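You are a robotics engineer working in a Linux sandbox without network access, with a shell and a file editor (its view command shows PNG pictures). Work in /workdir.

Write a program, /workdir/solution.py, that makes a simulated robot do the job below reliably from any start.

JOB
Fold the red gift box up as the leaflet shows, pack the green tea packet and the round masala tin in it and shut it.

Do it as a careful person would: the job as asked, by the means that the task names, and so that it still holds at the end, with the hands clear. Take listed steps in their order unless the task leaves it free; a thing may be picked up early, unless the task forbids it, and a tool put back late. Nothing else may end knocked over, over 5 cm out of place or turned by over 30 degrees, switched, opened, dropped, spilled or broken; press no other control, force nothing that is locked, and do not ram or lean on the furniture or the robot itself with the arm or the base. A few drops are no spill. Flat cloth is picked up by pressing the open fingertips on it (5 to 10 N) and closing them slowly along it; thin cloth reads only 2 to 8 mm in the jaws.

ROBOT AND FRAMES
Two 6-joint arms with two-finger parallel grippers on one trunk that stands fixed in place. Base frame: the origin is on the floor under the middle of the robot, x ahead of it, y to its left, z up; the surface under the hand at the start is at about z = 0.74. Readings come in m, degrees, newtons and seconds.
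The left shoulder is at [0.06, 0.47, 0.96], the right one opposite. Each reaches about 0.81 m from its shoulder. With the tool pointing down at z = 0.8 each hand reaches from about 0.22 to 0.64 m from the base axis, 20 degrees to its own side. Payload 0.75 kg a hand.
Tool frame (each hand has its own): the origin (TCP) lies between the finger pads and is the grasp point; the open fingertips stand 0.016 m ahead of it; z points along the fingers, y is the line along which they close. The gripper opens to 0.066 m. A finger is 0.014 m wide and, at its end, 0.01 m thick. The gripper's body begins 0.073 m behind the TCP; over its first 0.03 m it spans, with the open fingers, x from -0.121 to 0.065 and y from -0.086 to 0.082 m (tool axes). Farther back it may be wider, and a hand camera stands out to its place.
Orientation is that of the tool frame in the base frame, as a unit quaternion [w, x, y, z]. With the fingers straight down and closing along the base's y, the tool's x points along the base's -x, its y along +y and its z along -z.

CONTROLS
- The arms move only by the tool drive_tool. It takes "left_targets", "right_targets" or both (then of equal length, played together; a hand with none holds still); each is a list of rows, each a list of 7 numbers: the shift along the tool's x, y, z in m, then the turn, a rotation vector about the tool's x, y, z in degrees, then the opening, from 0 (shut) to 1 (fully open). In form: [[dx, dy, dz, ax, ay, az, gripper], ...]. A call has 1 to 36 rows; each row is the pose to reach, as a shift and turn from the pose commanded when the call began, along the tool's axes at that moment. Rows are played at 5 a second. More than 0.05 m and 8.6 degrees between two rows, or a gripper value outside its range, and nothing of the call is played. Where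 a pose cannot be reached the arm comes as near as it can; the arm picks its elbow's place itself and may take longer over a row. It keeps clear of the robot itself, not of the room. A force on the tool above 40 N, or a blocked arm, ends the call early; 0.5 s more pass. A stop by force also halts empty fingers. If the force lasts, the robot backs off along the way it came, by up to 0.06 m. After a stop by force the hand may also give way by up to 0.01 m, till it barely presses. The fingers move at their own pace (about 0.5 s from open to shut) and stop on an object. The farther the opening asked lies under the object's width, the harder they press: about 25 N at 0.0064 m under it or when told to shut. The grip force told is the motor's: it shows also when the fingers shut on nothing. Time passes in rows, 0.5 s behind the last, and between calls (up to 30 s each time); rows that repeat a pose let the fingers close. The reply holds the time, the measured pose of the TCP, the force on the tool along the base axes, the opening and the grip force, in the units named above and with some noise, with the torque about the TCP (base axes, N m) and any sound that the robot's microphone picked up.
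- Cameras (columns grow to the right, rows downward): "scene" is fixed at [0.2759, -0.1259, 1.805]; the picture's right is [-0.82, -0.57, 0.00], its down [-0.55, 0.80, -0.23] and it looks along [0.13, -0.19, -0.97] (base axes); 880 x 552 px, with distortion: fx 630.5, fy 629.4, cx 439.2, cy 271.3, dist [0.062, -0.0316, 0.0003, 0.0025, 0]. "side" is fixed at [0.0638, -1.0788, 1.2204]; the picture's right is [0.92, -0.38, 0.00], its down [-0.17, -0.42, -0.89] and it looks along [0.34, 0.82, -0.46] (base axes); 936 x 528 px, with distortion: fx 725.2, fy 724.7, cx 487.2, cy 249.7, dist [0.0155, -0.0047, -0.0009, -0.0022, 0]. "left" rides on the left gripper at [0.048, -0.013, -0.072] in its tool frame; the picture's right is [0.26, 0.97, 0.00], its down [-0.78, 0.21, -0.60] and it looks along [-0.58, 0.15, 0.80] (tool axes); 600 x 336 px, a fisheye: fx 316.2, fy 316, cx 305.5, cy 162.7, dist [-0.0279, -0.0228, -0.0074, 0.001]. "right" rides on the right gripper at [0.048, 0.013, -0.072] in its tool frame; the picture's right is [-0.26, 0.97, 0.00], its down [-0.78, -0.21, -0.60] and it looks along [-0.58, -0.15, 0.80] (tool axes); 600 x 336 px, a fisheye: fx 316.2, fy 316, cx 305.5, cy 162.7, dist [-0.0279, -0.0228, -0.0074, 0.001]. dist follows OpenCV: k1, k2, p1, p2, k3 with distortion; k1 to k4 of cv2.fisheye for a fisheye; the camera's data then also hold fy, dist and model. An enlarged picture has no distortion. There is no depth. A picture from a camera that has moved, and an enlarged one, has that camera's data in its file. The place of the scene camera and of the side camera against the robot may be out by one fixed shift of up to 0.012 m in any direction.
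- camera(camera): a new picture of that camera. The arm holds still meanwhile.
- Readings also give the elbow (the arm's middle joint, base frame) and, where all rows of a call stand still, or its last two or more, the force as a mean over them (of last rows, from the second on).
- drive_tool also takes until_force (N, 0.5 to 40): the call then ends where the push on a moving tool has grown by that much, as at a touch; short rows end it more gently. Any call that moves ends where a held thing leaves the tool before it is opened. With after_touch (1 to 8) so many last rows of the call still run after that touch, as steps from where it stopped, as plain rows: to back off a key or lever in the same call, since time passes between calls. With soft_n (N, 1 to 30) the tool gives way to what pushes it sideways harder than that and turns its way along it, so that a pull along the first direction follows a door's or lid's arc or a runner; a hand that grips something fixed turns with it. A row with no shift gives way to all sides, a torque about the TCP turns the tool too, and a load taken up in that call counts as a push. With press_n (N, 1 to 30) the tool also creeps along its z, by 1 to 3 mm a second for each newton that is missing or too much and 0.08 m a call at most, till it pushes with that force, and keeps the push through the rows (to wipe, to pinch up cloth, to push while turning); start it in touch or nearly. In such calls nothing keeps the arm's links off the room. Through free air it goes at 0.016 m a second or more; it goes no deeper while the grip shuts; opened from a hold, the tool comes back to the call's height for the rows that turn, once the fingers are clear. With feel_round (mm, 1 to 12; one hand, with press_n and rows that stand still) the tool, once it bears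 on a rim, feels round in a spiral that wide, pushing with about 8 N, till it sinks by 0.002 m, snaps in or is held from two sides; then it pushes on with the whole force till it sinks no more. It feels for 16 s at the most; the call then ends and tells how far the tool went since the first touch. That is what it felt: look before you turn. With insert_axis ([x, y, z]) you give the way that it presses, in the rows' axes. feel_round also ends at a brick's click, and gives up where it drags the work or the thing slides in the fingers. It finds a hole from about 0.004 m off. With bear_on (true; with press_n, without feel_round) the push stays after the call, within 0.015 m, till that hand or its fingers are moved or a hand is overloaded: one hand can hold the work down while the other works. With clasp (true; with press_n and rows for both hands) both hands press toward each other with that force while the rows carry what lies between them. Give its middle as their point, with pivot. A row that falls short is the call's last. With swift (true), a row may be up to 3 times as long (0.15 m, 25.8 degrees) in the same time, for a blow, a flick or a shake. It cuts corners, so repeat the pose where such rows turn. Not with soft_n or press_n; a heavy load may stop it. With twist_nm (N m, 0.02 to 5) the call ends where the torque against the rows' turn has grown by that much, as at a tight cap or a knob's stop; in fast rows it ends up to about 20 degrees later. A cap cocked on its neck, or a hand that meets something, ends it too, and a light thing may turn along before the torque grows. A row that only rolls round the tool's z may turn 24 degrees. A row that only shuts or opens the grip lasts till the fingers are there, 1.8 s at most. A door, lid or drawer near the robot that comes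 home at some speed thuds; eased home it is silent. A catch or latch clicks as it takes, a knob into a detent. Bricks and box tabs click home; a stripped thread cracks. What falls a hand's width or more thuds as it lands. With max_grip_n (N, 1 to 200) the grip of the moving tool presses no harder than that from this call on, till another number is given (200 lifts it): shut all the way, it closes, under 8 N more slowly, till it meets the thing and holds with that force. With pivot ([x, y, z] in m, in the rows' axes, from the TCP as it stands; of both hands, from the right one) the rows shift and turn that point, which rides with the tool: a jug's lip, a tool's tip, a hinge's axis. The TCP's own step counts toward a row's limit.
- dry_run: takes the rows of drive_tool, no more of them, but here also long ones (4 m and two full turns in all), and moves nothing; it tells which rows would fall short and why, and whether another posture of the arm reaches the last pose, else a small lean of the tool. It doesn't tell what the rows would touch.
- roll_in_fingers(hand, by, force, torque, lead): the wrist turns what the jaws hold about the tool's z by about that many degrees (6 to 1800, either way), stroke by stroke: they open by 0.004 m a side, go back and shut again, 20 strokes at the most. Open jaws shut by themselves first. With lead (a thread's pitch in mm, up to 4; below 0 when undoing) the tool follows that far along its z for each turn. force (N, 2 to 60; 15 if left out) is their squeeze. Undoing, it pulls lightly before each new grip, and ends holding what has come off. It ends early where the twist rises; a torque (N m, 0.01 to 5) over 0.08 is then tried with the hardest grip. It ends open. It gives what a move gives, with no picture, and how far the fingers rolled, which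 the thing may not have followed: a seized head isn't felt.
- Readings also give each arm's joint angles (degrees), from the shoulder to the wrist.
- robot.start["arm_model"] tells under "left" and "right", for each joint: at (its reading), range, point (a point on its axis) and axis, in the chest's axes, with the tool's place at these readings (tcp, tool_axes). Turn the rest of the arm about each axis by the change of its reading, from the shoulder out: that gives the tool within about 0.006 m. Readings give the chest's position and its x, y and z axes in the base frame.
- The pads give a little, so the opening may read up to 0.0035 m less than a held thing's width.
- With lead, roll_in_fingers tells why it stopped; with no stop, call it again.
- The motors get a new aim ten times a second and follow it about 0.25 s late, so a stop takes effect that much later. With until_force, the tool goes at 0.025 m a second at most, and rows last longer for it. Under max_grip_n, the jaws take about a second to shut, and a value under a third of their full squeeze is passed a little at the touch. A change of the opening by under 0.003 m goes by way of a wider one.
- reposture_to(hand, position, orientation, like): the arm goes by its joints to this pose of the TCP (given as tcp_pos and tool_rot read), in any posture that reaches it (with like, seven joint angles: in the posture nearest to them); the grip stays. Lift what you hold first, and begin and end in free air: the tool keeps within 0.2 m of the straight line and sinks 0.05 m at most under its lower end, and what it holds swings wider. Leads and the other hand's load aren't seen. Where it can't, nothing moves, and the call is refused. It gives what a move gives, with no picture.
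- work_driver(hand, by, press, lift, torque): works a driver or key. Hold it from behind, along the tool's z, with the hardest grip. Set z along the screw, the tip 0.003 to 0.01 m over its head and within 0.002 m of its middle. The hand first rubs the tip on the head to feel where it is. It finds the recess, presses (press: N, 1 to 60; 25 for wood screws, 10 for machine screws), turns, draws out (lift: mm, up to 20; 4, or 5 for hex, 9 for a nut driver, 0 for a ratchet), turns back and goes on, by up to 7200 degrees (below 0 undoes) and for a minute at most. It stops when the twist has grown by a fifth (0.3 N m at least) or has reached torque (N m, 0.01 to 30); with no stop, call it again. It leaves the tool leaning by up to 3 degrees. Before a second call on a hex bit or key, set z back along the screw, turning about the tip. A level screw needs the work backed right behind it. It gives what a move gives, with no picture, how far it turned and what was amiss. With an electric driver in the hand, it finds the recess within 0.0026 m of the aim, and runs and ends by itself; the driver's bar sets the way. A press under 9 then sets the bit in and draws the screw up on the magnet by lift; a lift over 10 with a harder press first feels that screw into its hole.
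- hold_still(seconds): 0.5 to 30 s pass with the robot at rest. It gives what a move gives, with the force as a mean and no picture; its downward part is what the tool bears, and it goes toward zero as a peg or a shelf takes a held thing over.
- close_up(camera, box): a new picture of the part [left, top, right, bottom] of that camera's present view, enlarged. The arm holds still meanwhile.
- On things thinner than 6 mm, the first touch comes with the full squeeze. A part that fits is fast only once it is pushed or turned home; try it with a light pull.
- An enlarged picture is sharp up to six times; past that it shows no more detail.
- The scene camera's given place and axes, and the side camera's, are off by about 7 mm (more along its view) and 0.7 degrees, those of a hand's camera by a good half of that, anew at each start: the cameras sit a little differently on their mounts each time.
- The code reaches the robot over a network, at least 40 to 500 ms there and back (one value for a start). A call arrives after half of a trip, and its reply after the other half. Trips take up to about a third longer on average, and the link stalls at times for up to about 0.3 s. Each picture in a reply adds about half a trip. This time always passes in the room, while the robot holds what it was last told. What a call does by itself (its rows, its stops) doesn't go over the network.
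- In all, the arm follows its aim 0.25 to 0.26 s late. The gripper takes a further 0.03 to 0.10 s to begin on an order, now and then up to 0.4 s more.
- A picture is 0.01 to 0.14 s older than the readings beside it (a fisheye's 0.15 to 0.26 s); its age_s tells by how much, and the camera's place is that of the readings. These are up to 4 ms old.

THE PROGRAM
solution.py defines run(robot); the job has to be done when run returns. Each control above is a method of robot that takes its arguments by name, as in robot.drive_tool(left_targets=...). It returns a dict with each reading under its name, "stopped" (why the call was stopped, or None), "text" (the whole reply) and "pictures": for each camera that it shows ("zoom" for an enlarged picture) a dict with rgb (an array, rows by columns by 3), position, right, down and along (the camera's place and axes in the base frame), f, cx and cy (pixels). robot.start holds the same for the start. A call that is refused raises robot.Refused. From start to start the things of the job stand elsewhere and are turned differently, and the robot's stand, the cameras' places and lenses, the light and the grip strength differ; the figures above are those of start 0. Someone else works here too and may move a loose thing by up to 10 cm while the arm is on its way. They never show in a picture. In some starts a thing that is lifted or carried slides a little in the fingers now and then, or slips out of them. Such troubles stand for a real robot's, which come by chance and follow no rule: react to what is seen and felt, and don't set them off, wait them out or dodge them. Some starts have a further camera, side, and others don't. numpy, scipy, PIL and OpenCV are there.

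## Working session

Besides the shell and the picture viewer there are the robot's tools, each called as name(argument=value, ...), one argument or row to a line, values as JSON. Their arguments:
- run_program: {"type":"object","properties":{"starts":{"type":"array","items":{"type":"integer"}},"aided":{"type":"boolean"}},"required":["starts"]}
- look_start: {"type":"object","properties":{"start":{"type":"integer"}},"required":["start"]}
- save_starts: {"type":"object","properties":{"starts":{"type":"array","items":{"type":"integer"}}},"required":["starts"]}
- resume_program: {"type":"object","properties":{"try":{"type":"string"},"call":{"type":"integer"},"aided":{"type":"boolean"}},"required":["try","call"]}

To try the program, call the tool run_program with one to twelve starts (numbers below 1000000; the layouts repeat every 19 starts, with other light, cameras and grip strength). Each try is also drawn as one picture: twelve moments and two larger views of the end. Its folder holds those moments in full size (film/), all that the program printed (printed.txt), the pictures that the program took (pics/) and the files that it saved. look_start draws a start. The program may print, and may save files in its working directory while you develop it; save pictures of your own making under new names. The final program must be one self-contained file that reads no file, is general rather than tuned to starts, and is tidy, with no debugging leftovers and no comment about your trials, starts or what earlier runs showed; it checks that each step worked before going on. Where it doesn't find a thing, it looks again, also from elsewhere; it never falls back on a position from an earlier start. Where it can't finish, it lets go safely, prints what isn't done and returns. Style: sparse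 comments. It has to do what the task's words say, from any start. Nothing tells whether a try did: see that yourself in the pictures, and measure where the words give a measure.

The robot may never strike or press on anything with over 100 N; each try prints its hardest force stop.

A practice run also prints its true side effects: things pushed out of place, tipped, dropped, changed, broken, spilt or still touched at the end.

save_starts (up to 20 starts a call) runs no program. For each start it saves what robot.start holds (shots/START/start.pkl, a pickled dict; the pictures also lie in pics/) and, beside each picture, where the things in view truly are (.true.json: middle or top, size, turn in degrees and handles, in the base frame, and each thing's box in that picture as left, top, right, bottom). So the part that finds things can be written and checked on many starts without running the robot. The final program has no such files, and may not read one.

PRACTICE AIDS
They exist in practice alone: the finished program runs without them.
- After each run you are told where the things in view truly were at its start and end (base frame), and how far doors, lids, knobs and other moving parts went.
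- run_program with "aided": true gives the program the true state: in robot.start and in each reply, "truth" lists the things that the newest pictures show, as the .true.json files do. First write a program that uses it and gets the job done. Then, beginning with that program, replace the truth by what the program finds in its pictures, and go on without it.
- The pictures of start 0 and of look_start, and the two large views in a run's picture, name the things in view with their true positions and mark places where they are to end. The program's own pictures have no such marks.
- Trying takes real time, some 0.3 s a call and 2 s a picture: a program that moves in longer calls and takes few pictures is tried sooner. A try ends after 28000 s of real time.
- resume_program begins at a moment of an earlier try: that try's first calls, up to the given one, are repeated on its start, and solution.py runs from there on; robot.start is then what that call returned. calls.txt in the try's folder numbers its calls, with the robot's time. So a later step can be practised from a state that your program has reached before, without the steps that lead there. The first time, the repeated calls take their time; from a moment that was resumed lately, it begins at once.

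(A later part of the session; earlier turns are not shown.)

run_program(
  starts=[16,0,4,6,10,11,7,15],
  aided=true,
)

```text
start 16: the program ran to its end; ended at 381 s after 234 calls; force stops 1, the hardest at 40 N; side effects: none; picture: runs/066_start16/film.png
truly, at the start (base frame, m): red gift box middle [0.384, -0.132, 0.747], turned -90.0 degrees; green tea packet middle [0.448, 0.246, 0.754], turned 20.0 degrees; red gift box inside top [0.388, -0.132, 0.748], turned -90.0 degrees; round masala tin middle [0.346, 0.259, 0.754], turned 31.0 degrees; red gift box front wall middle [0.299, -0.132, 0.747], turned to 0.0 degrees (shut 90.0, open 0.0); red gift box right front ear middle [0.301, -0.24, 0.747], turned to -0.0 degrees (shut 90.0, open 0.0); red gift box left front ear middle [0.301, -0.024, 0.747], turned to -0.0 degrees (shut 90.0, open 0.0); red gift box left inner wall middle [0.384, 0.045, 0.747], turned to -0.0 degrees (shut 90.0, open 0.0); red gift box right outer wall middle [0.384, -0.247, 0.747], turned to 0.0 degrees (shut 90.0, open 0.0); red gift box left outer wall middle [0.384, -0.017, 0.747], turned to 0.0 degrees (shut 90.0, open 0.0); grey work board middle [0.457, -0.132, 0.743], turned -90.0 degrees; red gift box back wall middle [0.469, -0.132, 0.747], turned to -0.0 degrees (shut 90.0, open 0.0); red gift box left wall top middle [0.384, 0.014, 0.747], turned to -0.0 degrees (shut 90.0, open 0.0); red gift box right wall top middle [0.384, -0.278, 0.747], turned to -0.0 degrees (shut 90.0, open 0.0); red gift box right back ear middle [0.467, -0.24, 0.747], turned to 0.0 degrees (shut 90.0, open 0.0); red gift box left back ear middle [0.467, -0.024, 0.747], turned to 0.0 degrees (shut 90.0, open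 0.0)
truly, at the end (base frame, m): red gift box middle [0.414, -0.121, 0.747], turned -90.0 degrees; green tea packet middle [0.448, 0.246, 0.754], turned 19.0 degrees; red gift box inside top [0.418, -0.121, 0.748], turned -90.0 degrees; round masala tin middle [0.346, 0.259, 0.754], turned 31.0 degrees; red gift box front wall middle [0.334, -0.121, 0.763], turned to 34.7 degrees (shut 90.0, open 0.0); red gift box right front ear middle [0.336, -0.229, 0.763], turned to 0.1 degrees (shut 90.0, open 0.0); red gift box right outer wall middle [0.414, -0.236, 0.747], turned to 0.0 degrees (shut 90.0, open 0.0); grey work board middle [0.457, -0.132, 0.743], turned -90.0 degrees; red gift box right wall top middle [0.415, -0.267, 0.747], turned to 0.0 degrees (shut 90.0, open 0.0); red gift box left front ear middle [0.335, -0.013, 0.763], turned to 0.0 degrees (shut 90.0, open 0.0); red gift box right inner wall middle [0.415, -0.298, 0.747], turned to 0.0 degrees (shut 90.0, open 0.0); red gift box left outer wall middle [0.413, -0.006, 0.747], turned to 0.1 degrees (shut 90.0, open 0.0); red gift box back wall middle [0.499, -0.12, 0.747], turned to -0.0 degrees (shut 90.0, open 0.0); red gift box right back ear middle [0.498, -0.228, 0.747], turned to 0.1 degrees (shut 90.0, open 0.0); red gift box left wall top middle [0.413, 0.026, 0.747], turned to 0.1 degrees (shut 90.0, open 0.0); red gift box left back ear middle [0.497, -0.012, 0.747], turned to 0.1 degrees (shut 90.0, open 0.0)
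truly, parts that move: red gift box front wall turns from 90 (shut) to 0 (open) degrees: 0 at the start, 0 to 74.3 on the way, 34.7 at the end; red gift box right front ear turns from 90 (shut) to 0 (open) degrees: -0 at the start, -0 to 0.1 on the way, 0.1 at the end; red gift box left front ear turns from 90 (shut) to 0 (open) degrees: -0 at the start, -0 to -0 on the way, 0 at the end; red gift box left inner wall turns from 90 (shut) to 0 (open) degrees: -0 at the start, -0 to -0 on the way, 0 at the end; red gift box right outer wall turns from 90 (shut) to 0 (open) degrees: 0 at the start, 0 to 0.2 on the way, 0 at the end; red gift box left outer wall turns from 90 (shut) to 0 (open) degrees: 0 at the start, 0 to 0.2 on the way, 0.1 at the end; red gift box back wall turns from 90 (shut) to 0 (open) degrees: -0 at the start, -0 to -0 on the way, -0 at the end; red gift box left wall top turns from 90 (shut) to 0 (open) degrees: -0 at the start, -0 to 0.1 on the way, 0.1 at the end

start 0: the program ran to its end; ended at 548 s after 300 calls; force stops 0; side effects: none; picture: runs/066_start0/film.png
truly, at the start (base frame, m): red gift box middle [0.369, -0.361, 0.747], turned 130.0 degrees; green tea packet middle [0.541, -0.13, 0.754], turned 113.0 degrees; red gift box inside top [0.366, -0.363, 0.748], turned 130.0 degrees; round masala tin middle [0.395, -0.048, 0.754], turned 16.0 degrees; red gift box back wall middle [0.304, -0.416, 0.747], turned to -0.0 degrees (shut 90.0, open 0.0); grey work board middle [0.31, -0.402, 0.743], turned -135.0 degrees; red gift box lid middle [0.24, -0.47, 0.747], turned to -0.0 degrees (shut 90.0, open 0.0); red gift box left back ear middle [0.375, -0.497, 0.747], turned to 0.0 degrees (shut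 90.0, open 0.0); red gift box left lid wing middle [0.303, -0.546, 0.747], turned to 0.0 degrees (shut 90.0, open 0.0); red gift box right back ear middle [0.236, -0.332, 0.747], turned to 0.0 degrees (shut 90.0, open 0.0); red gift box left outer wall middle [0.443, -0.449, 0.747], turned to -0.0 degrees (shut 90.0, open 0.0); red gift box right lid wing middle [0.175, -0.395, 0.747], turned to 0.0 degrees (shut 90.0, open 0.0); red gift box right inner wall middle [0.255, -0.225, 0.747], turned to -0.0 degrees (shut 90.0, open 0.0); red gift box right outer wall middle [0.295, -0.273, 0.747], turned to 0.0 degrees (shut 90.0, open 0.0); red gift box left wall top middle [0.464, -0.473, 0.747], turned to -0.0 degrees (shut 90.0, open 0.0); red gift box right front ear middle [0.364, -0.224, 0.747], turned to -0.0 degrees (shut 90.0, open 0.0)
truly, at the end (base frame, m): red gift box middle [0.33, -0.385, 0.747], turned 136.0 degrees; green tea packet middle [0.264, -0.675, 0.754], turned -120.0 degrees; red gift box inside top [0.328, -0.388, 0.748], turned 136.0 degrees; round masala tin middle [0.154, -0.737, 0.754], turned 75.0 degrees; red gift box back wall middle [0.271, -0.446, 0.747], turned to -0.0 degrees (shut 90.0, open 0.0); red gift box left back ear middle [0.35, -0.52, 0.747], turned to 0.0 degrees (shut 90.0, open 0.0); grey work board middle [0.31, -0.402, 0.743], turned -135.0 degrees; red gift box lid middle [0.213, -0.506, 0.747], turned to -0.0 degrees (shut 90.0, open 0.0); red gift box left lid wing middle [0.283, -0.576, 0.747], turned to 0.0 degrees (shut 90.0, open 0.0); red gift box left outer wall middle [0.413, -0.465, 0.747], turned to 0.1 degrees (shut 90.0, open 0.0); red gift box left wall top middle [0.436, -0.486, 0.747], turned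 to 0.0 degrees (shut 90.0, open 0.0); red gift box right back ear middle [0.195, -0.37, 0.747], turned to 0.1 degrees (shut 90.0, open 0.0); red gift box right lid wing middle [0.141, -0.438, 0.747], turned to 0.1 degrees (shut 90.0, open 0.0); red gift box tuck flap middle [0.157, -0.564, 0.747], turned to 0.0 degrees (shut 90.0, open 0.0); red gift box left inner wall middle [0.458, -0.508, 0.747], turned to 0.0 degrees (shut 90.0, open 0.0); red gift box right outer wall middle [0.248, -0.305, 0.747], turned to 0.2 degrees (shut 90.0, open 0.0)
truly, parts that move: red gift box back wall turns from 90 (shut) to 0 (open) degrees: -0 at the start, -0 to -0 on the way, -0 at the end; red gift box lid turns from 90 (shut) to 0 (open) degrees: -0 at the start, -0 to -0 on the way, -0 at the end; red gift box left back ear turns from 90 (shut) to 0 (open) degrees: 0 at the start, 0 to 0 on the way, 0 at the end; red gift box left lid wing turns from 90 (shut) to 0 (open) degrees: 0 at the start, 0 to 0.1 on the way, 0 at the end; red gift box right back ear turns from 90 (shut) to 0 (open) degrees: 0 at the start, 0 to 0.1 on the way, 0.1 at the end; red gift box left outer wall turns from 90 (shut) to 0 (open) degrees: -0 at the start, -0 to 0.1 on the way, 0.1 at the end; red gift box right lid wing turns from 90 (shut) to 0 (open) degrees: 0 at the start, 0 to 0.1 on the way, 0.1 at the end; red gift box right inner wall turns from 90 (shut) to 0 (open) degrees: -0 at the start, -0 to -0 on the way, 0 at the end
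Stopped: a hand fell short of its aim. Not done: the front wall, the back wall, creasing a side, a back ear, a front ear, the left side wall, the right side wall, packing the tin, making room for the tea, packing the tea, the left wing, the right wing, the tuck flap, shutting the lid.

start 4: the program ran to its end; ended at 510 s after 251 calls; force stops 0; side effects: none; picture: runs/066_start4/film.png
truly, at the start (base frame, m): red gift box middle [0.424, -0.071, 0.747], turned -139.0 degrees; green tea packet middle [0.298, 0.289, 0.754], turned -87.0 degrees; red gift box inside top [0.426, -0.074, 0.748], turned -139.0 degrees; round masala tin middle [0.539, 0.296, 0.754], turned 106.0 degrees; red gift box right front ear middle [0.287, -0.078, 0.747], turned to -0.0 degrees (shut 90.0, open 0.0); red gift box left front ear middle [0.452, 0.063, 0.747], turned to -0.0 degrees (shut 90.0, open 0.0); red gift box right outer wall middle [0.336, -0.146, 0.747], turned to 0.0 degrees (shut 90.0, open 0.0); red gift box right wall top middle [0.312, -0.166, 0.747], turned to -0.0 degrees (shut 90.0, open 0.0); red gift box front wall middle [0.369, -0.007, 0.747], turned to 0.0 degrees (shut 90.0, open 0.0); red gift box right inner wall middle [0.289, -0.186, 0.747], turned to -0.0 degrees (shut 90.0, open 0.0); red gift box right back ear middle [0.396, -0.205, 0.747], turned to 0.0 degrees (shut 90.0, open 0.0); grey work board middle [0.453, -0.003, 0.743], turned -91.0 degrees; red gift box left wall top middle [0.535, 0.024, 0.747], turned to -0.0 degrees (shut 90.0, open 0.0); red gift box left outer wall middle [0.511, 0.004, 0.747], turned to 0.0 degrees (shut 90.0, open 0.0); red gift box left inner wall middle [0.558, 0.044, 0.747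], turned to -0.0 degrees (shut 90.0, open 0.0); red gift box back wall middle [0.479, -0.136, 0.747], turned to -0.0 degrees (shut 90.0, open 0.0)
truly, at the end (base frame, m): red gift box middle [0.428, -0.08, 0.747], turned -134.0 degrees; green tea packet middle [0.298, 0.289, 0.754], turned -87.0 degrees; red gift box inside top [0.431, -0.083, 0.748], turned -134.0 degrees; round masala tin middle [0.539, 0.296, 0.754], turned 106.0 degrees; red gift box right inner wall middle [0.305, -0.208, 0.747], turned to 0.0 degrees (shut 90.0, open 0.0); red gift box right lid wing middle [0.482, -0.27, 0.747], turned to 0.1 degrees (shut 90.0, open 0.0); red gift box right back ear middle [0.413, -0.216, 0.747], turned to 0.1 degrees (shut 90.0, open 0.0); red gift box right wall top middle [0.326, -0.186, 0.747], turned to 0.0 degrees (shut 90.0, open 0.0); red gift box right outer wall middle [0.348, -0.163, 0.747], turned to -0.0 degrees (shut 90.0, open 0.0); red gift box right front ear middle [0.31, -0.117, 0.774], turned to -1.2 degrees (shut 90.0, open 0.0)
truly, parts that move: red gift box right front ear turns from 90 (shut) to 0 (open) degrees: -0 at the start, -6.4 to 0.1 on the way, -1.2 at the end; red gift box left front ear turns from 90 (shut) to 0 (open) degrees: -0 at the start, -6.4 to 0.1 on the way, -1.2 at the end; red gift box right outer wall turns from 90 (shut) to 0 (open) degrees: 0 at the start, 0 to 0.1 on the way, -0 at the end; red gift box right wall top turns from 90 (shut) to 0 (open) degrees: -0 at the start, -0 to -0 on the way, 0 at the end; red gift box front wall turns from 90 (shut) to 0 (open) degrees: 0 at the start, 0 to 143.6 on the way, 84 at the end; red gift box right inner wall turns from 90 (shut) to 0 (open) degrees: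 -0 at the start, -0 to -0 on the way, 0 at the end; red gift box right back ear turns from 90 (shut) to 0 (open) degrees: 0 at the start, 0 to 0.1 on the way, 0.1 at the end; red gift box left wall top turns from 90 (shut) to 0 (open) degrees: -0 at the start, -0 to 0.1 on the way, 0.1 at the end
Stopped: it didn't come out right. Not done: the front wall, the back wall, creasing a side, a back ear, a front ear, the left side wall, the right side wall, packing the tin, making room for the tea, packing the tea, the left wing, the right wing, the tuck flap, shutting the lid.

start 6: the program ran to its end; ended at 191 s after 106 calls; force stops 0; side effects: none; picture: runs/066_start6/film.png
truly, at the start (base frame, m): red gift box middle [0.413, -0.12, 0.747], turned 21.0 degrees; green tea packet middle [0.438, 0.198, 0.754], turned -87.0 degrees; red gift box inside top [0.411, -0.117, 0.748], turned 21.0 degrees; round masala tin middle [0.31, 0.322, 0.754], turned 73.0 degrees; red gift box tuck flap middle [0.325, 0.113, 0.747], turned to -0.0 degrees (shut 90.0, open 0.0); red gift box left back ear middle [0.282, -0.08, 0.747], turned to 0.0 degrees (shut 90.0, open 0.0); red gift box left outer wall middle [0.305, -0.161, 0.747], turned to 0.0 degrees (shut 90.0, open 0.0); red gift box left lid wing middle [0.26, 0.005, 0.747], turned to 0.0 degrees (shut 90.0, open 0.0); red gift box lid middle [0.354, 0.038, 0.747], turned to -0.0 degrees (shut 90.0, open 0.0); red gift box left wall top middle [0.276, -0.172, 0.747], turned to -0.0 degrees (shut 90.0, open 0.0); red gift box left inner wall middle [0.247, -0.182, 0.747], turned to -0.0 degrees (shut 90.0, open 0.0); red gift box back wall middle [0.383, -0.041, 0.747], turned to -0.0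 degrees (shut 90.0, open 0.0); red gift box right lid wing middle [0.446, 0.074, 0.747], turned to 0.0 degrees (shut 90.0, open 0.0); grey work board middle [0.409, -0.08, 0.743], turned -90.0 degrees; red gift box left front ear middle [0.341, -0.236, 0.747], turned to -0.0 degrees (shut 90.0, open 0.0); red gift box front wall middle [0.442, -0.2, 0.747], turned to 0.0 degrees (shut 90.0, open 0.0)
truly, at the end (base frame, m): red gift box middle [0.413, -0.12, 0.747], turned 21.0 degrees; green tea packet middle [0.438, 0.198, 0.754], turned -87.0 degrees; red gift box inside top [0.411, -0.117, 0.748], turned 21.0 degrees; round masala tin middle [0.31, 0.322, 0.754], turned 73.0 degrees; red gift box left front ear middle [0.341, -0.236, 0.747], turned to -0.0 degrees (shut 90.0, open 0.0); red gift box left inner wall middle [0.247, -0.182, 0.747], turned to -0.0 degrees (shut 90.0, open 0.0); red gift box left wall top middle [0.276, -0.172, 0.747], turned to -0.0 degrees (shut 90.0, open 0.0); red gift box left outer wall middle [0.305, -0.161, 0.747], turned to 0.0 degrees (shut 90.0, open 0.0); red gift box front wall middle [0.442, -0.2, 0.747], turned to 0.0 degrees (shut 90.0, open 0.0); red gift box tuck flap middle [0.325, 0.113, 0.747], turned to -0.0 degrees (shut 90.0, open 0.0)
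truly, parts that move: red gift box tuck flap turns from 90 (shut) to 0 (open) degrees: -0 at the start, -0 to -0 on the way, -0 at the end; red gift box left back ear turns from 90 (shut) to 0 (open) degrees: 0 at the start, 0 to 0 on the way, 0 at the end; red gift box left outer wall turns from 90 (shut) to 0 (open) degrees: 0 at the start, 0 to 0 on the way, 0 at the end; red gift box left lid wing turns from 90 (shut) to 0 (open) degrees: 0 at the start, 0 to 0 on the way, 0 at the end; red gift box lid turns from 90 (shut) to 0 (open) degrees: -0 at the start, -0 to -0 on the way, -0 at the end; red gift box left wall top turns from 90 (shut) to 0 (open) degrees: -0 at the start, -0 to -0 on the way, -0 at the end; red gift box left inner wall turns from 90 (shut) to 0 (open) degrees: -0 at the start, -0 to -0 on the way, -0 at the end; red gift box back wall turns from 90 (shut) to 0 (open) degrees: -0 at the start, -0 to -0 on the way, -0 at the end

start 10: the program ran to its end; ended at 404 s after 283 calls; force stops 0; side effects: none; picture: runs/066_start10/film.png
truly, at the start (base frame, m): red gift box middle [0.303, -0.187, 0.747], turned -158.0 degrees; green tea packet middle [0.579, 0.129, 0.754], turned 48.0 degrees; red gift box inside top [0.305, -0.191, 0.748], turned -158.0 degrees; round masala tin middle [0.47, 0.064, 0.754], turned -68.0 degrees; grey work board middle [0.371, -0.204, 0.743], turned -135.0 degrees; red gift box left outer wall middle [0.41, -0.144, 0.747], turned to 0.0 degrees (shut 90.0, open 0.0); red gift box back wall middle [0.335, -0.266, 0.747], turned to -0.0 degrees (shut 90.0, open 0.0); red gift box left back ear middle [0.435, -0.224, 0.747], turned to 0.0 degrees (shut 90.0, open 0.0);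 red gift box left wall top middle [0.439, -0.133, 0.747], turned to -0.0 degrees (shut 90.0, open 0.0); red gift box left inner wall middle [0.468, -0.121, 0.747], turned to -0.0 degrees (shut 90.0, open 0.0); red gift box left front ear middle [0.372, -0.07, 0.747], turned to -0.0 degrees (shut 90.0, open 0.0); red gift box front wall middle [0.272, -0.109, 0.747], turned to 0.0 degrees (shut 90.0, open 0.0); red gift box left lid wing middle [0.459, -0.308, 0.747], turned to 0.0 degrees (shut 90.0, open 0.0); red gift box lid middle [0.367, -0.344, 0.747], turned to -0.0 degrees (shut 90.0, open 0.0); red gift box right back ear middle [0.234, -0.305, 0.747], turned to 0.0 degrees (shut 90.0, open 0.0); red gift box right outer wall middle [0.197, -0.23, 0.747], turned to 0.0 degrees (shut 90.0, open 0.0)
truly, at the end (base frame, m): red gift box middle [0.312, -0.212, 0.747], turned -153.0 degrees; green tea packet middle [0.579, 0.129, 0.754], turned 48.0 degrees; red gift box inside top [0.314, -0.215, 0.748], turned -153.0 degrees; round masala tin middle [0.24, -0.522, 0.754], turned 141.0 degrees; red gift box right lid wing middle [0.301, -0.409, 0.747], turned to 0.1 degrees (shut 90.0, open 0.0); red gift box tuck flap middle [0.426, -0.434, 0.747], turned to 0.0 degrees (shut 90.0, open 0.0); red gift box lid middle [0.389, -0.362, 0.747], turned to 0.0 degrees (shut 90.0, open 0.0); red gift box right back ear middle [0.254, -0.335, 0.747], turned to 0.1 degrees (shut 90.0, open 0.0); red gift box back wall middle [0.351, -0.287, 0.747], turned to -0.0 degrees (shut 90.0, open 0.0); yellow napkin middle [0.343, -0.681, 0.754]; red gift box right outer wall middle [0.21, -0.264, 0.747], turned to 0.0 degrees (shut 90.0, open 0.0); red gift box right wall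 top middle [0.182, -0.278, 0.747], turned to 0.1 degrees (shut 90.0, open 0.0); red gift box right inner wall middle [0.154, -0.292, 0.747], turned to 0.1 degrees (shut 90.0, open 0.0); red gift box left lid wing middle [0.478, -0.318, 0.747], turned to 0.0 degrees (shut 90.0, open 0.0); red gift box left back ear middle [0.446, -0.237, 0.747], turned to 0.1 degrees (shut 90.0, open 0.0); grey work board middle [0.371, -0.204, 0.743], turned -135.0 degrees
truly, parts that move: red gift box left outer wall turns from 90 (shut) to 0 (open) degrees: 0 at the start, 0 to 0.1 on the way, 0 at the end; red gift box back wall turns from 90 (shut) to 0 (open) degrees: -0 at the start, -0 to -0 on the way, -0 at the end; red gift box left back ear turns from 90 (shut) to 0 (open) degrees: 0 at the start, 0 to 0.1 on the way, 0.1 at the end; red gift box left wall top turns from 90 (shut) to 0 (open) degrees: -0 at the start, -0 to -0 on the way, -0 at the end; red gift box left inner wall turns from 90 (shut) to 0 (open) degrees: -0 at the start, -0 to -0 on the way, 0 at the end; red gift box left front ear turns from 90 (shut) to 0 (open) degrees: -0 at the start, -0 to 0.1 on the way, 0.1 at the end; red gift box front wall turns from 90 (shut) to 0 (open) degrees: 0 at the start, 0 to 1 on the way, 0.2 at the end; red gift box left lid wing turns from 90 (shut) to 0 (open) degrees: 0 at the start, 0 to 0 on the way, 0 at the end
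Stopped: it didn't come out right. Not done: the front wall, the back wall, creasing a side, a back ear, a front ear, the left side wall, the right side wall, packing the tin, making room for the tea, packing the tea, the left wing, the right wing, the tuck flap, shutting the lid.

start 11: the program ran to its end; ended at 722 s after 462 calls; force stops 0; side effects: none; picture: runs/066_start11/film.png
truly, at the start (base frame, m): red gift box middle [0.348, -0.203, 0.747], turned -70.0 degrees; green tea packet middle [0.442, 0.135, 0.754], turned 155.0 degrees; red gift box inside top [0.352, -0.201, 0.748], turned -70.0 degrees; round masala tin middle [0.287, 0.202, 0.754], turned -25.0 degrees; red gift box right outer wall middle [0.387, -0.311, 0.747], turned to 0.0 degrees (shut 90.0, open 0.0); red gift box right wall top middle [0.397, -0.34, 0.747], turned to -0.0 degrees (shut 90.0, open 0.0); red gift box right back ear middle [0.463, -0.276, 0.747], turned to 0.0 degrees (shut 90.0, open 0.0); red gift box right inner wall middle [0.408, -0.369, 0.747], turned to -0.0 degrees (shut 90.0, open 0.0); red gift box right front ear middle [0.306, -0.333, 0.747], turned to -0.0 degrees (shut 90.0, open 0.0); red gift box back wall middle [0.428, -0.174, 0.747], turned to -0.0 degrees (shut 90.0, open 0.0); red gift box front wall middle [0.268, -0.231, 0.747], turned to 0.0 degrees (shut 90.0, open 0.0); red gift box right lid wing middle [0.542, -0.238, 0.747], turned to 0.0 degrees (shut 90.0, open 0.0); grey work board middle [0.406, -0.134, 0.743], turned -90.0 degrees; red gift box lid middle [0.507, -0.146, 0.747], turned to -0.0 degrees (shut 90.0, open 0.0); red gift box left inner wall middle [0.288, -0.036, 0.747], turned to -0.0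 degrees (shut 90.0, open 0.0); red gift box left outer wall middle [0.309, -0.094, 0.747], turned to 0.0 degrees (shut 90.0, open 0.0)
truly, at the end (base frame, m): red gift box middle [0.352, -0.175, 0.747], turned -113.0 degrees; green tea packet middle [0.442, 0.135, 0.754], turned 155.0 degrees; red gift box inside top [0.356, -0.176, 0.748], turned -113.0 degrees; round masala tin middle [0.287, 0.202, 0.754], turned -25.0 degrees; red gift box front wall middle [0.279, -0.144, 0.763], turned to 33.9 degrees (shut 90.0, open 0.0); red gift box left front ear middle [0.322, -0.045, 0.762], turned to -0.0 degrees (shut 90.0, open 0.0); red gift box right front ear middle [0.237, -0.244, 0.762], turned to 0.0 degrees (shut 90.0, open 0.0); red gift box left outer wall middle [0.397, -0.069, 0.747], turned to 0.0 degrees (shut 90.0, open 0.0); red gift box right outer wall middle [0.307, -0.281, 0.747], turned to 0.0 degrees (shut 90.0, open 0.0); grey work board middle [0.406, -0.134, 0.743], turned -90.0 degrees; red gift box left wall top middle [0.409, -0.04, 0.747], turned to 0.0 degrees (shut 90.0, open 0.0); red gift box right wall top middle [0.295, -0.31, 0.747], turned to -0.0 degrees (shut 90.0, open 0.0); red gift box left inner wall middle [0.421, -0.012, 0.747], turned to 0.0 degrees (shut 90.0, open 0.0); red gift box back wall middle [0.43, -0.208, 0.747], turned to -0.0 degrees (shut 90.0, open 0.0); red gift box right inner wall middle [0.283, -0.338, 0.747], turned to 0.0 degrees (shut 90.0, open 0.0); red gift box left back ear middle [0.471, -0.108, 0.747], turned to 0.3 degrees (shut 90.0, open 0.0)
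truly, parts that move: red gift box right outer wall turns from 90 (shut) to 0 (open) degrees: 0 at the start, 0 to 0.2 on the way, 0 at the end; red gift box right wall top turns from 90 (shut) to 0 (open) degrees: -0 at the start, -0 to -0 on the way, -0 at the end; red gift box right back ear turns from 90 (shut) to 0 (open) degrees: 0 at the start, 0 to 0.2 on the way, 0.2 at the end; red gift box right inner wall turns from 90 (shut) to 0 (open) degrees: -0 at the start, -0 to -0 on the way, 0 at the end; red gift box right front ear turns from 90 (shut) to 0 (open) degrees: -0 at the start, -0 to 0.1 on the way, 0 at the end; red gift box back wall turns from 90 (shut) to 0 (open) degrees: -0 at the start, -0 to 0.1 on the way, -0 at the end; red gift box front wall turns from 90 (shut) to 0 (open) degrees: 0 at the start, 0 to 76.2 on the way, 33.9 at the end; red gift box right lid wing turns from 90 (shut) to 0 (open) degrees: 0 at the start, 0 to 0.1 on the way, 0.1 at the end

start 7: the program ran to its end; ended at 383 s after 250 calls; force stops 0; side effects: none; picture: runs/066_start7/film.png
truly, at the start (base frame, m): red gift box middle [0.388, -0.01, 0.747], turned -141.0 degrees; green tea packet middle [0.297, 0.306, 0.754], turned -74.0 degrees; red gift box inside top [0.391, -0.013, 0.748], turned -141.0 degrees; round masala tin middle [0.416, 0.219, 0.754], turned 25.0 degrees; red gift box right outer wall middle [0.299, -0.082, 0.747], turned to 0.0 degrees (shut 90.0, open 0.0); grey work board middle [0.407, -0.082, 0.743], turned -90.0 degrees; red gift box right back ear middle [0.356, -0.143, 0.747], turned to 0.0 degrees (shut 90.0, open 0.0); red gift box right wall top middle [0.274, -0.102, 0.747], turned to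 -0.0 degrees (shut 90.0, open 0.0); red gift box back wall middle [0.441, -0.076, 0.747], turned to -0.0 degrees (shut 90.0, open 0.0); red gift box right front ear middle [0.252, -0.013, 0.747], turned to -0.0 degrees (shut 90.0, open 0.0); red gift box front wall middle [0.335, 0.056, 0.747], turned to 0.0 degrees (shut 90.0, open 0.0); red gift box right inner wall middle [0.25, -0.121, 0.747], turned to -0.0 degrees (shut 90.0, open 0.0); red gift box right lid wing middle [0.418, -0.205, 0.747], turned to 0.0 degrees (shut 90.0, open 0.0); red gift box lid middle [0.494, -0.141, 0.747], turned to -0.0 degrees (shut 90.0, open 0.0); red gift box left outer wall middle [0.477, 0.062, 0.747], turned to 0.0 degrees (shut 90.0, open 0.0); red gift box left back ear middle [0.524, -0.007, 0.747], turned to 0.0 degrees (shut 90.0, open 0.0)
truly, at the end (base frame, m): red gift box middle [0.403, -0.032, 0.747], turned -134.0 degrees; green tea packet middle [0.297, 0.306, 0.754], turned -74.0 degrees; red gift box inside top [0.406, -0.035, 0.748], turned -134.0 degrees; round masala tin middle [0.416, 0.219, 0.754], turned 25.0 degrees; red gift box right lid wing middle [0.456, -0.222, 0.749], turned to 0.0 degrees (shut 90.0, open 0.0); red gift box right inner wall middle [0.28, -0.159, 0.747], turned to 0.1 degrees (shut 90.0, open 0.0); red gift box right back ear middle [0.388, -0.168, 0.747], turned to 0.1 degrees (shut 90.0, open 0.0); red gift box right wall top middle [0.301, -0.137, 0.747], turned to 0.1 degrees (shut 90.0, open 0.0); red gift box left front ear middle [0.421, 0.101, 0.761], turned to -0.0 degrees (shut 90.0, open 0.0); red gift box right outer wall middle [0.323, -0.115, 0.747], turned to 0.0 degrees (shut 90.0, open 0.0)
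truly, parts that move: red gift box right outer wall turns from 90 (shut) to 0 (open) degrees: 0 at the start, 0 to 0.2 on the way, 0 at the end; red gift box right back ear turns from 90 (shut) to 0 (open) degrees: 0 at the start, 0 to 0.1 on the way, 0.1 at the end; red gift box right wall top turns from 90 (shut) to 0 (open) degrees: -0 at the start, -0 to 0.1 on the way, 0.1 at the end; red gift box back wall turns from 90 (shut) to 0 (open) degrees: -0 at the start, -0.1 to 0.6 on the way, 0.6 at the end; red gift box right front ear turns from 90 (shut) to 0 (open) degrees: -0 at the start, -0 to 0.1 on the way, 0.1 at the end; red gift box front wall turns from 90 (shut) to 0 (open) degrees: 0 at the start, 0 to 65.6 on the way, 30.5 at the end; red gift box right inner wall turns from 90 (shut) to 0 (open) degrees: -0 at the start, -0 to 0.1 on the way, 0.1 at the end; red gift box right lid wing turns from 90 (shut) to 0 (open) degrees: 0 at the start, 0 to 0 on the way, 0 at the end
Stopped: it didn't come out right. Not done: the front wall, the back wall, creasing a side, a back ear, a front ear, the left side wall, the right side wall, packing the tin, making room for the tea, packing the tea, the left wing, the right wing, the tuck flap, shutting the lid.

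start 15: the program ran to its end; ended at 376 s after 262 calls; force stops 0; side effects: none; picture: runs/066_start15/film.png
truly, at the start (base frame, m): red gift box middle [0.458, -0.163, 0.747], turned 153.0 degrees; green tea packet middle [0.392, 0.211, 0.754], turned 59.0 degrees; red gift box inside top [0.456, -0.166, 0.748], turned 153.0 degrees; round masala tin middle [0.31, 0.088, 0.754], turned 177.0 degrees; red gift box back wall middle [0.418, -0.238, 0.747], turned to -0.0 degrees (shut 90.0, open 0.0); red gift box right back ear middle [0.323, -0.187, 0.747], turned to 0.0 degrees (shut 90.0, open 0.0); red gift box lid middle [0.38, -0.313, 0.747], turned to -0.0 degrees (shut 90.0, open 0.0); grey work board middle [0.453, -0.165, 0.743], turned -89.0 degrees; red gift box right lid wing middle [0.291, -0.269, 0.747], turned to 0.0 degrees (shut 90.0, open 0.0); red gift box right outer wall middle [0.355, -0.11, 0.747], turned to 0.0 degrees (shut 90.0, open 0.0); red gift box left back ear middle [0.515, -0.287, 0.747], turned to 0.0 degrees (shut 90.0, open 0.0); red gift box right wall top middle [0.328, -0.096, 0.747], turned to -0.0 degrees (shut 90.0, open 0.0); red gift box left lid wing middle [0.467, -0.36, 0.747], turned to 0.0 degrees (shut 90.0, open 0.0); red gift box right front ear middle [0.4, -0.039, 0.747], turned to -0.0 degrees (shut 90.0, open 0.0); red gift box tuck flap middle [0.343, -0.384, 0.747], turned to -0.0 degrees (shut 90.0, open 0.0); red gift box left outer wall middle [0.56, -0.216, 0.747], turned to 0.0 degrees (shut 90.0, open 0.0)
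truly, at the end (base frame, m): red gift box middle [0.441, -0.194, 0.747], turned 160.0 degrees; green tea packet middle [0.392, 0.211, 0.754], turned 59.0 degrees; red gift box inside top [0.439, -0.198, 0.748], turned 160.0 degrees; round masala tin middle [0.31, 0.088, 0.754], turned 177.0 degrees; red gift box tuck flap middle [0.356, -0.429, 0.747], turned to 0.0 degrees (shut 90.0, open 0.0); red gift box lid middle [0.383, -0.353, 0.747], turned to -0.0 degrees (shut 90.0, open 0.0); red gift box right lid wing middle [0.289, -0.321, 0.747], turned to 0.0 degrees (shut 90.0, open 0.0); red gift box left lid wing middle [0.476, -0.388, 0.747], turned to 0.1 degrees (shut 90.0, open 0.0); red gift box back wall middle [0.412, -0.274, 0.747], turned to 0.0 degrees (shut 90.0, open 0.0); red gift box right back ear middle [0.311, -0.236, 0.747], turned to 0.1 degrees (shut 90.0, open 0.0); red gift box left back ear middle [0.514, -0.309, 0.747], turned to 0.0 degrees (shut 90.0, open 0.0); red gift box right outer wall middle [0.333, -0.155, 0.747], turned to 0.2 degrees (shut 90.0, open 0.0); red gift box right wall top middle [0.303, -0.144, 0.747], turned to 0.1 degrees (shut 90.0, open 0.0); red gift box right inner wall middle [0.274, -0.134, 0.747], turned to 0.1 degrees (shut 90.0, open 0.0); grey work board middle [0.453, -0.165, 0.743], turned -89.0 degrees; red gift box left outer wall middle [0.549, -0.233, 0.747], turned to 0.0 degrees (shut 90.0, open 0.0)
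truly, parts that move: red gift box back wall turns from 90 (shut) to 0 (open) degrees: -0 at the start, -0 to -0 on the way, 0 at the end; red gift box right back ear turns from 90 (shut) to 0 (open) degrees: 0 at the start, 0 to 0.1 on the way, 0.1 at the end; red gift box lid turns from 90 (shut) to 0 (open) degrees: -0 at the start, -0 to -0 on the way, -0 at the end; red gift box right lid wing turns from 90 (shut) to 0 (open) degrees: 0 at the start, 0 to 0.1 on the way, 0 at the end; red gift box right outer wall turns from 90 (shut) to 0 (open) degrees: 0 at the start, 0 to 0.2 on the way, 0.2 at the end; red gift box left back ear turns from 90 (shut) to 0 (open) degrees: 0 at the start, 0 to 0.1 on the way, 0 at the end; red gift box right wall top turns from 90 (shut) to 0 (open) degrees: -0 at the start, -0 to 0.1 on the way, 0.1 at the end; red gift box left lid wing turns from 90 (shut) to 0 (open) degrees: 0 at the start, 0 to 0.1 on the way, 0.1 at the end
Stopped: it didn't come out right. Not done: the front wall, the back wall, creasing a side, a back ear, a front ear, the left side wall, the right side wall, packing the tin, making room for the tea, packing the tea, the left wing, the right wing, the tuck flap, shutting the lid.
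```

```bash
cd /workdir; ls; ls runs | tail -20; wc -l src/*; for s in 16 0 4 6; do echo "== $s"; cat runs/066_start$s/log.txt | cut -c1-220 | head -70; done
```

```text
an1.py
an2.py
an3.py
an4.py
e1.py
e10.py
e11.py
e12.py
e13.py
e14.py
e15.py
e16.py
e17.py
e18.py
e19.py
e2.py
e20.py
e21.py
e22.py
e23.py
e24.py
e25.py
e26.py
e27.py
e28.py
e29.py
e3.py
e30.py
e31.py
e32.py
e33.py
e34.py
e35.py
e36.py
e37.py
e38.py
e39.py
e4.py
e40.py
e41.py
e42.py
e43.py
e44.py
e5.py
e50.py
e51.py
e6.py
e7.py
e8.py
e9.py
fits.pkl
kin.py
lg.sh
lib0.py
loc.py
log.txt
mk.sh
mock.py
montage.py
pics
rect.py
runs
shots
solution.py
src
src_old_dev.py
start0
t1.py
t10.py
t10b.py
t11.py
t12.py
t13.py
t14.py
t2.py
t3.py
t4.py
t5.py
t6.py
t7.py
t8.py
t9.py
v
vis.py
062_start16
063_start16
065_start0
065_start13
065_start16
065_start20
065_start21
065_start24
065_start29
065_start34
065_start4
065_start6
066_start0
066_start10
066_start11
066_start15
066_start16
066_start4
066_start6
066_start7
   276 src/a_motion.py
   136 src/b_shapes.py
   273 src/c_vision.py
   312 src/d_paths.py
   218 src/e_room.py
    91 src/f_eyes.py
   334 src/g_worker.py
   430 src/h_job.py
   115 src/z_dev.py
  2185 total
== 16
STEP 0 get_ready right call 0 t0
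 calib right 16 {'right'} [ 0.5  0.2 -0.7  1.  -0.4 -2.3] [-1.6  3.1 -2.2]
STEP 0 get_ready right call 63 t114
STEP 1 clear_place call 63 t114
   thing 65 mas 480 0 score 0.77 err [0.8 1.7 0. ]
   thing 66 mas 24 0 score 0.96 err [0.3 0.5 0. ]
   thing 68 tea 480 0 score 0.64 err [ 1.3  0.1 -1.4]
   thing 69 tea 24 0 score 1.00 err [ 0.8  0.3 -0.5]
STEP 2 get_ready left call 69 t121
 calib left 28 {'left', 'right'} [0.2 0.  0.2 1.7 1.1 2.2] [-1.3 -3.1 -9.2]
STEP 2 get_ready left call 114 t217
STEP 3 raise_front call 114 t217
   glance 119 t227 436/443 e 0.8 -0.6 0.1  
   look 136 t248 595/599 e -0.8 -0.5 0.4  | f14
STEP 3 raise_front call 136 t248
   glance 140 t255 434/442 e -0.0 -0.8 0.5  
  STOP 149 stopped in row 2 (right hand): the force on the tool passed its limit at 40 N (the readings are from after the
  TROUBLE 150 a hand was stopped ['raise_front', 'lift_flap', 'go', 'move', 'play']
   look 157 t275 540/550 e -0.2 0.2 0.5  | f14
STEP 3 raise_front call 157 t275
   glance 161 t280 434/441 e 0.2 -0.2 0.5  
   look 176 t300 590/597 e -0.7 -0.1 0.5  | f23
STEP 3 raise_front call 176 t300
   glance 180 t306 434/440 e -0.2 -0.3 0.5  
   look 196 t327 591/594 e -0.5 -0.1 0.4  | f35
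STEP 3 raise_front call 196 t327
   glance 200 t335 438/453 e 0.4 -0.5 0.4  
  TROUBLE 205 the right hand can't reach [ 0.392 -0.158  0.764] ['raise_front', 'go', 'move', 'plan']
   look 212 t350 425/437 e 0.3 -0.9 0.4  | f35
STEP 3 raise_front call 212 t350
   glance 216 t356 442/457 e 0.3 -0.5 0.4  
  TROUBLE 220 the right hand can't reach [ 0.392 -0.158  0.764] ['raise_front', 'go', 'move', 'plan']
   look 227 t370 421/433 e 0.4 -1.0 0.4  | f35
STEP 3 raise_front call 227 t370
   glance 231 t376 441/462 e 0.3 -0.5 0.4  
  TROUBLE 234 the right hand can't reach [ 0.392 -0.158  0.764] ['raise_front', 'go', 'move', 'plan']
HALT
END 234 t381 f35
== 0
STEP 0 get_ready right call 0 t0
 calib right 16 {'right'} [ 0.3  0.2 -0.2 -1.3 -0.9  1.2] [ 1.7 -2.5  5.4]
STEP 0 get_ready right call 63 t120
STEP 1 clear_place call 63 t120
   thing 65 mas 480 0 score 0.33 err [-1.8  2.1  0. ]
   thing 66 mas 24 0 score 0.93 err [-1.  -0.4  0. ]
   thing 68 tea 480 0 score 0.65 err [ 0.4 -1.  -0.9]
   thing 69 tea 24 0 score 1.00 err [-0.1 -2.2  0.2]
   thing 73 mas 42 0 score 0.91 err [-0.2 -0.9  0. ]
   thing 88 tea 120 0 score 0.66 err [ 0.7 -0.7  0.2]
   thing 88 mas 120 0 score 0.14 err [  56.2 -106.3    0. ]
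STEP 1 clear_place call 88 t187
   thing 91 tea 42 0 score 0.81 err [-0.5 -1.2  0.2]
   thing 107 mas 120 0 score 0.15 err [  56.2 -105.6    0. ]
   thing 107 tea 120 0 score 0.02 err [ 10.7 -39.9  79.3]
STEP 1 clear_place call 107 t230
STEP 2 get_ready left call 107 t230
 calib left 28 {'left', 'right'} [-0.   0.4  0.2  2.1  0.8 -1.9] [0.8 2.2 2.3]
STEP 2 get_ready left call 148 t304
STEP 3 raise_front call 148 t304
   glance 152 t311 318/342 e -0.3 -0.2 0.1  
   look 168 t336 413/474 e 0.6 -0.0 0.2  | 
STEP 3 raise_front call 168 t336
   glance 172 t344 322/346 e 0.4 -0.1 0.2  
   look 190 t370 408/477 e 0.5 0.6 -0.1  | 
STEP 3 raise_front call 190 t370
   glance 194 t379 327/354 e 0.1 0.5 -0.1  
  TEXT 206 right hand out of reach, approached as far as the arm can: row 8 (row 8: the arm can't take that pose from this posture; short by 0.004 m and 2.0 degrees)
  TROUBLE 206 a hand fell short of its aim ['raise_front', 'lift_flap', 'go', 'move', 'play']
   look 213 t407 466/539 e 0.2 -0.1 -0.1  | 
STEP 3 raise_front call 213 t407
   glance 217 t414 341/365 e 0.0 -0.0 -0.1  
   look 234 t440 408/483 e 0.4 0.6 -0.0  | 
STEP 3 raise_front call 234 t440
   glance 238 t449 332/358 e 0.1 0.2 -0.0  
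  TEXT 249 right hand out of reach, approached as far as the arm can: row 8 (row 8: the arm can't take that pose from this posture; short by 0.003 m and 2.0 degrees)
  TROUBLE 249 a hand fell short of its aim ['raise_front', 'lift_flap', 'go', 'move', 'play']
   look 256 t475 404/472 e 0.1 0.1 0.0  | 
STEP 3 raise_front call 256 t475
   glance 261 t484 235/286 e 0.4 -0.4 0.1  
   look 277 t508 389/473 e 0.2 0.3 0.2  | 
STEP 3 raise_front call 277 t508
   glance 281 t516 223/286 e -0.2 -0.8 0.2  
   look 299 t542 389/480 e -0.6 -0.5 -0.1  | 
END 300 t548 
== 4
STEP 0 get_ready right call 0 t0
 calib right 16 {'right'} [ 0.2  0.1 -0.2  0.6 -0.9  0.4] [-0.8 -2.4 -2.4]
STEP 0 get_ready right call 64 t138
STEP 1 clear_place call 64 t138
   thing 66 mas 480 0 score 0.53 err [-2.5  1.6  0. ]
   thing 67 mas 24 0 score 0.94 err [-2.4  0.4  0. ]
   thing 69 tea 480 0 score 0.70 err [-2.8  0.6 -0.9]
   thing 70 tea 24 0 score 1.00 err [-2.  -1.3 -0.9]
STEP 2 get_ready left call 70 t146
 calib left 28 {'left', 'right'} [ 1.  -0.2 -0.  -1.8  0.8  0.1] [ 0.9  0.9 -5.6]
STEP 2 get_ready left call 113 t245
STEP 3 raise_front call 113 t245
   glance 117 t256 419/432 e -0.2 -0.3 -0.1  
   look 131 t280 546/552 e -0.4 0.3 0.4  | 
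STEP 3 raise_front call 131 t280
   glance 135 t286 417/428 e -0.5 -0.1 0.4  
   look 152 t316 554/558 e -0.1 0.6 0.8  | 
STEP 3 raise_front call 152 t316
   glance 156 t324 420/431 e -0.6 0.3 0.9  
   look 174 t354 554/557 e -1.0 -0.1 0.1  | 
STEP 3 raise_front call 174 t354
   glance 178 t362 418/430 e -0.7 -0.5 0.1  
   look 194 t390 552/557 e -0.6 -0.1 0.3  | 
STEP 3 raise_front call 194 t390
   glance 198 t398 418/431 e -0.5 -0.3 0.4  
   look 214 t426 540/545 e -1.2 -0.6 0.6  | f16
STEP 3 raise_front call 214 t426
   glance 218 t434 411/423 e -0.8 -0.7 0.6  
   look 235 t464 522/528 e -0.8 0.1 0.6  | f29
STEP 3 raise_front call 235 t464
   glance 239 t472 457/471 e -1.2 0.5 0.7  
   look 250 t502 479/531 e -0.2 0.2 0.6  | f84
END 251 t510 f84
== 6
STEP 0 get_ready right call 0 t0
 calib right 16 {'right'} [ 0.2  0.2 -0.2 -1.  -1.9  0.8] [ 0.4  1.6 -4.9]
STEP 0 get_ready right call 63 t121
STEP 1 clear_place call 63 t121
   thing 65 mas 480 0 score 0.18 err [ 126.3 -123.5    0. ]
   thing 66 mas 24 0 score 0.18 err [ 125.8 -137.4    0. ]
   thing 68 mas 480 0 score 0.07 err [357.7 -75.9   0. ]
   thing 70 mas 480 0 score 0.29 err [ 480.9 -777.4    0. ]
  TROUBLE 70 the round masala tin is not in sight ['clear_place', 'find_thing']
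   look 74 t138 478/484 e -0.7 -0.8 -0.0  | 
STEP 1 clear_place call 74 t138
   thing 77 mas 480 0 score 0.18 err [ 126.3 -123.5    0. ]
   thing 78 mas 24 0 score 0.19 err [ 126.5 -137.4    0. ]
   thing 80 mas 480 0 score 0.10 err [400.2 -98.7   0. ]
   thing 82 mas 480 0 score 0.19 err [ 477.7 -786.     0. ]
  TROUBLE 82 the round masala tin is not in sight ['clear_place', 'find_thing']
   look 86 t158 479/482 e -0.7 -0.7 -0.0  | 
STEP 1 clear_place call 86 t158
   thing 89 mas 480 0 score 0.18 err [ 126.3 -123.5    0. ]
   thing 90 mas 24 0 score 0.18 err [ 125.8 -137.4    0. ]
   thing 92 mas 480 0 score 0.08 err [406.2 -95.3   0. ]
   thing 94 mas 480 0 score 0.17 err [ 474.9 -783.4    0. ]
  TROUBLE 94 the round masala tin is not in sight ['clear_place', 'find_thing']
   look 98 t177 481/485 e -0.7 -0.8 -0.0  | 
STEP 1 clear_place call 98 t177
   thing 101 mas 480 0 score 0.18 err [ 126.3 -123.5    0. ]
   thing 102 mas 24 0 score 0.18 err [ 125.8 -137.4    0. ]
   thing 104 mas 480 0 score 0.09 err [177.   52.6   0. ]
   thing 106 mas 480 0 score 0.18 err [ 477.7 -781.9    0. ]
  TROUBLE 106 the round masala tin is not in sight ['clear_place', 'find_thing']
HALT
END 106 t190 
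```

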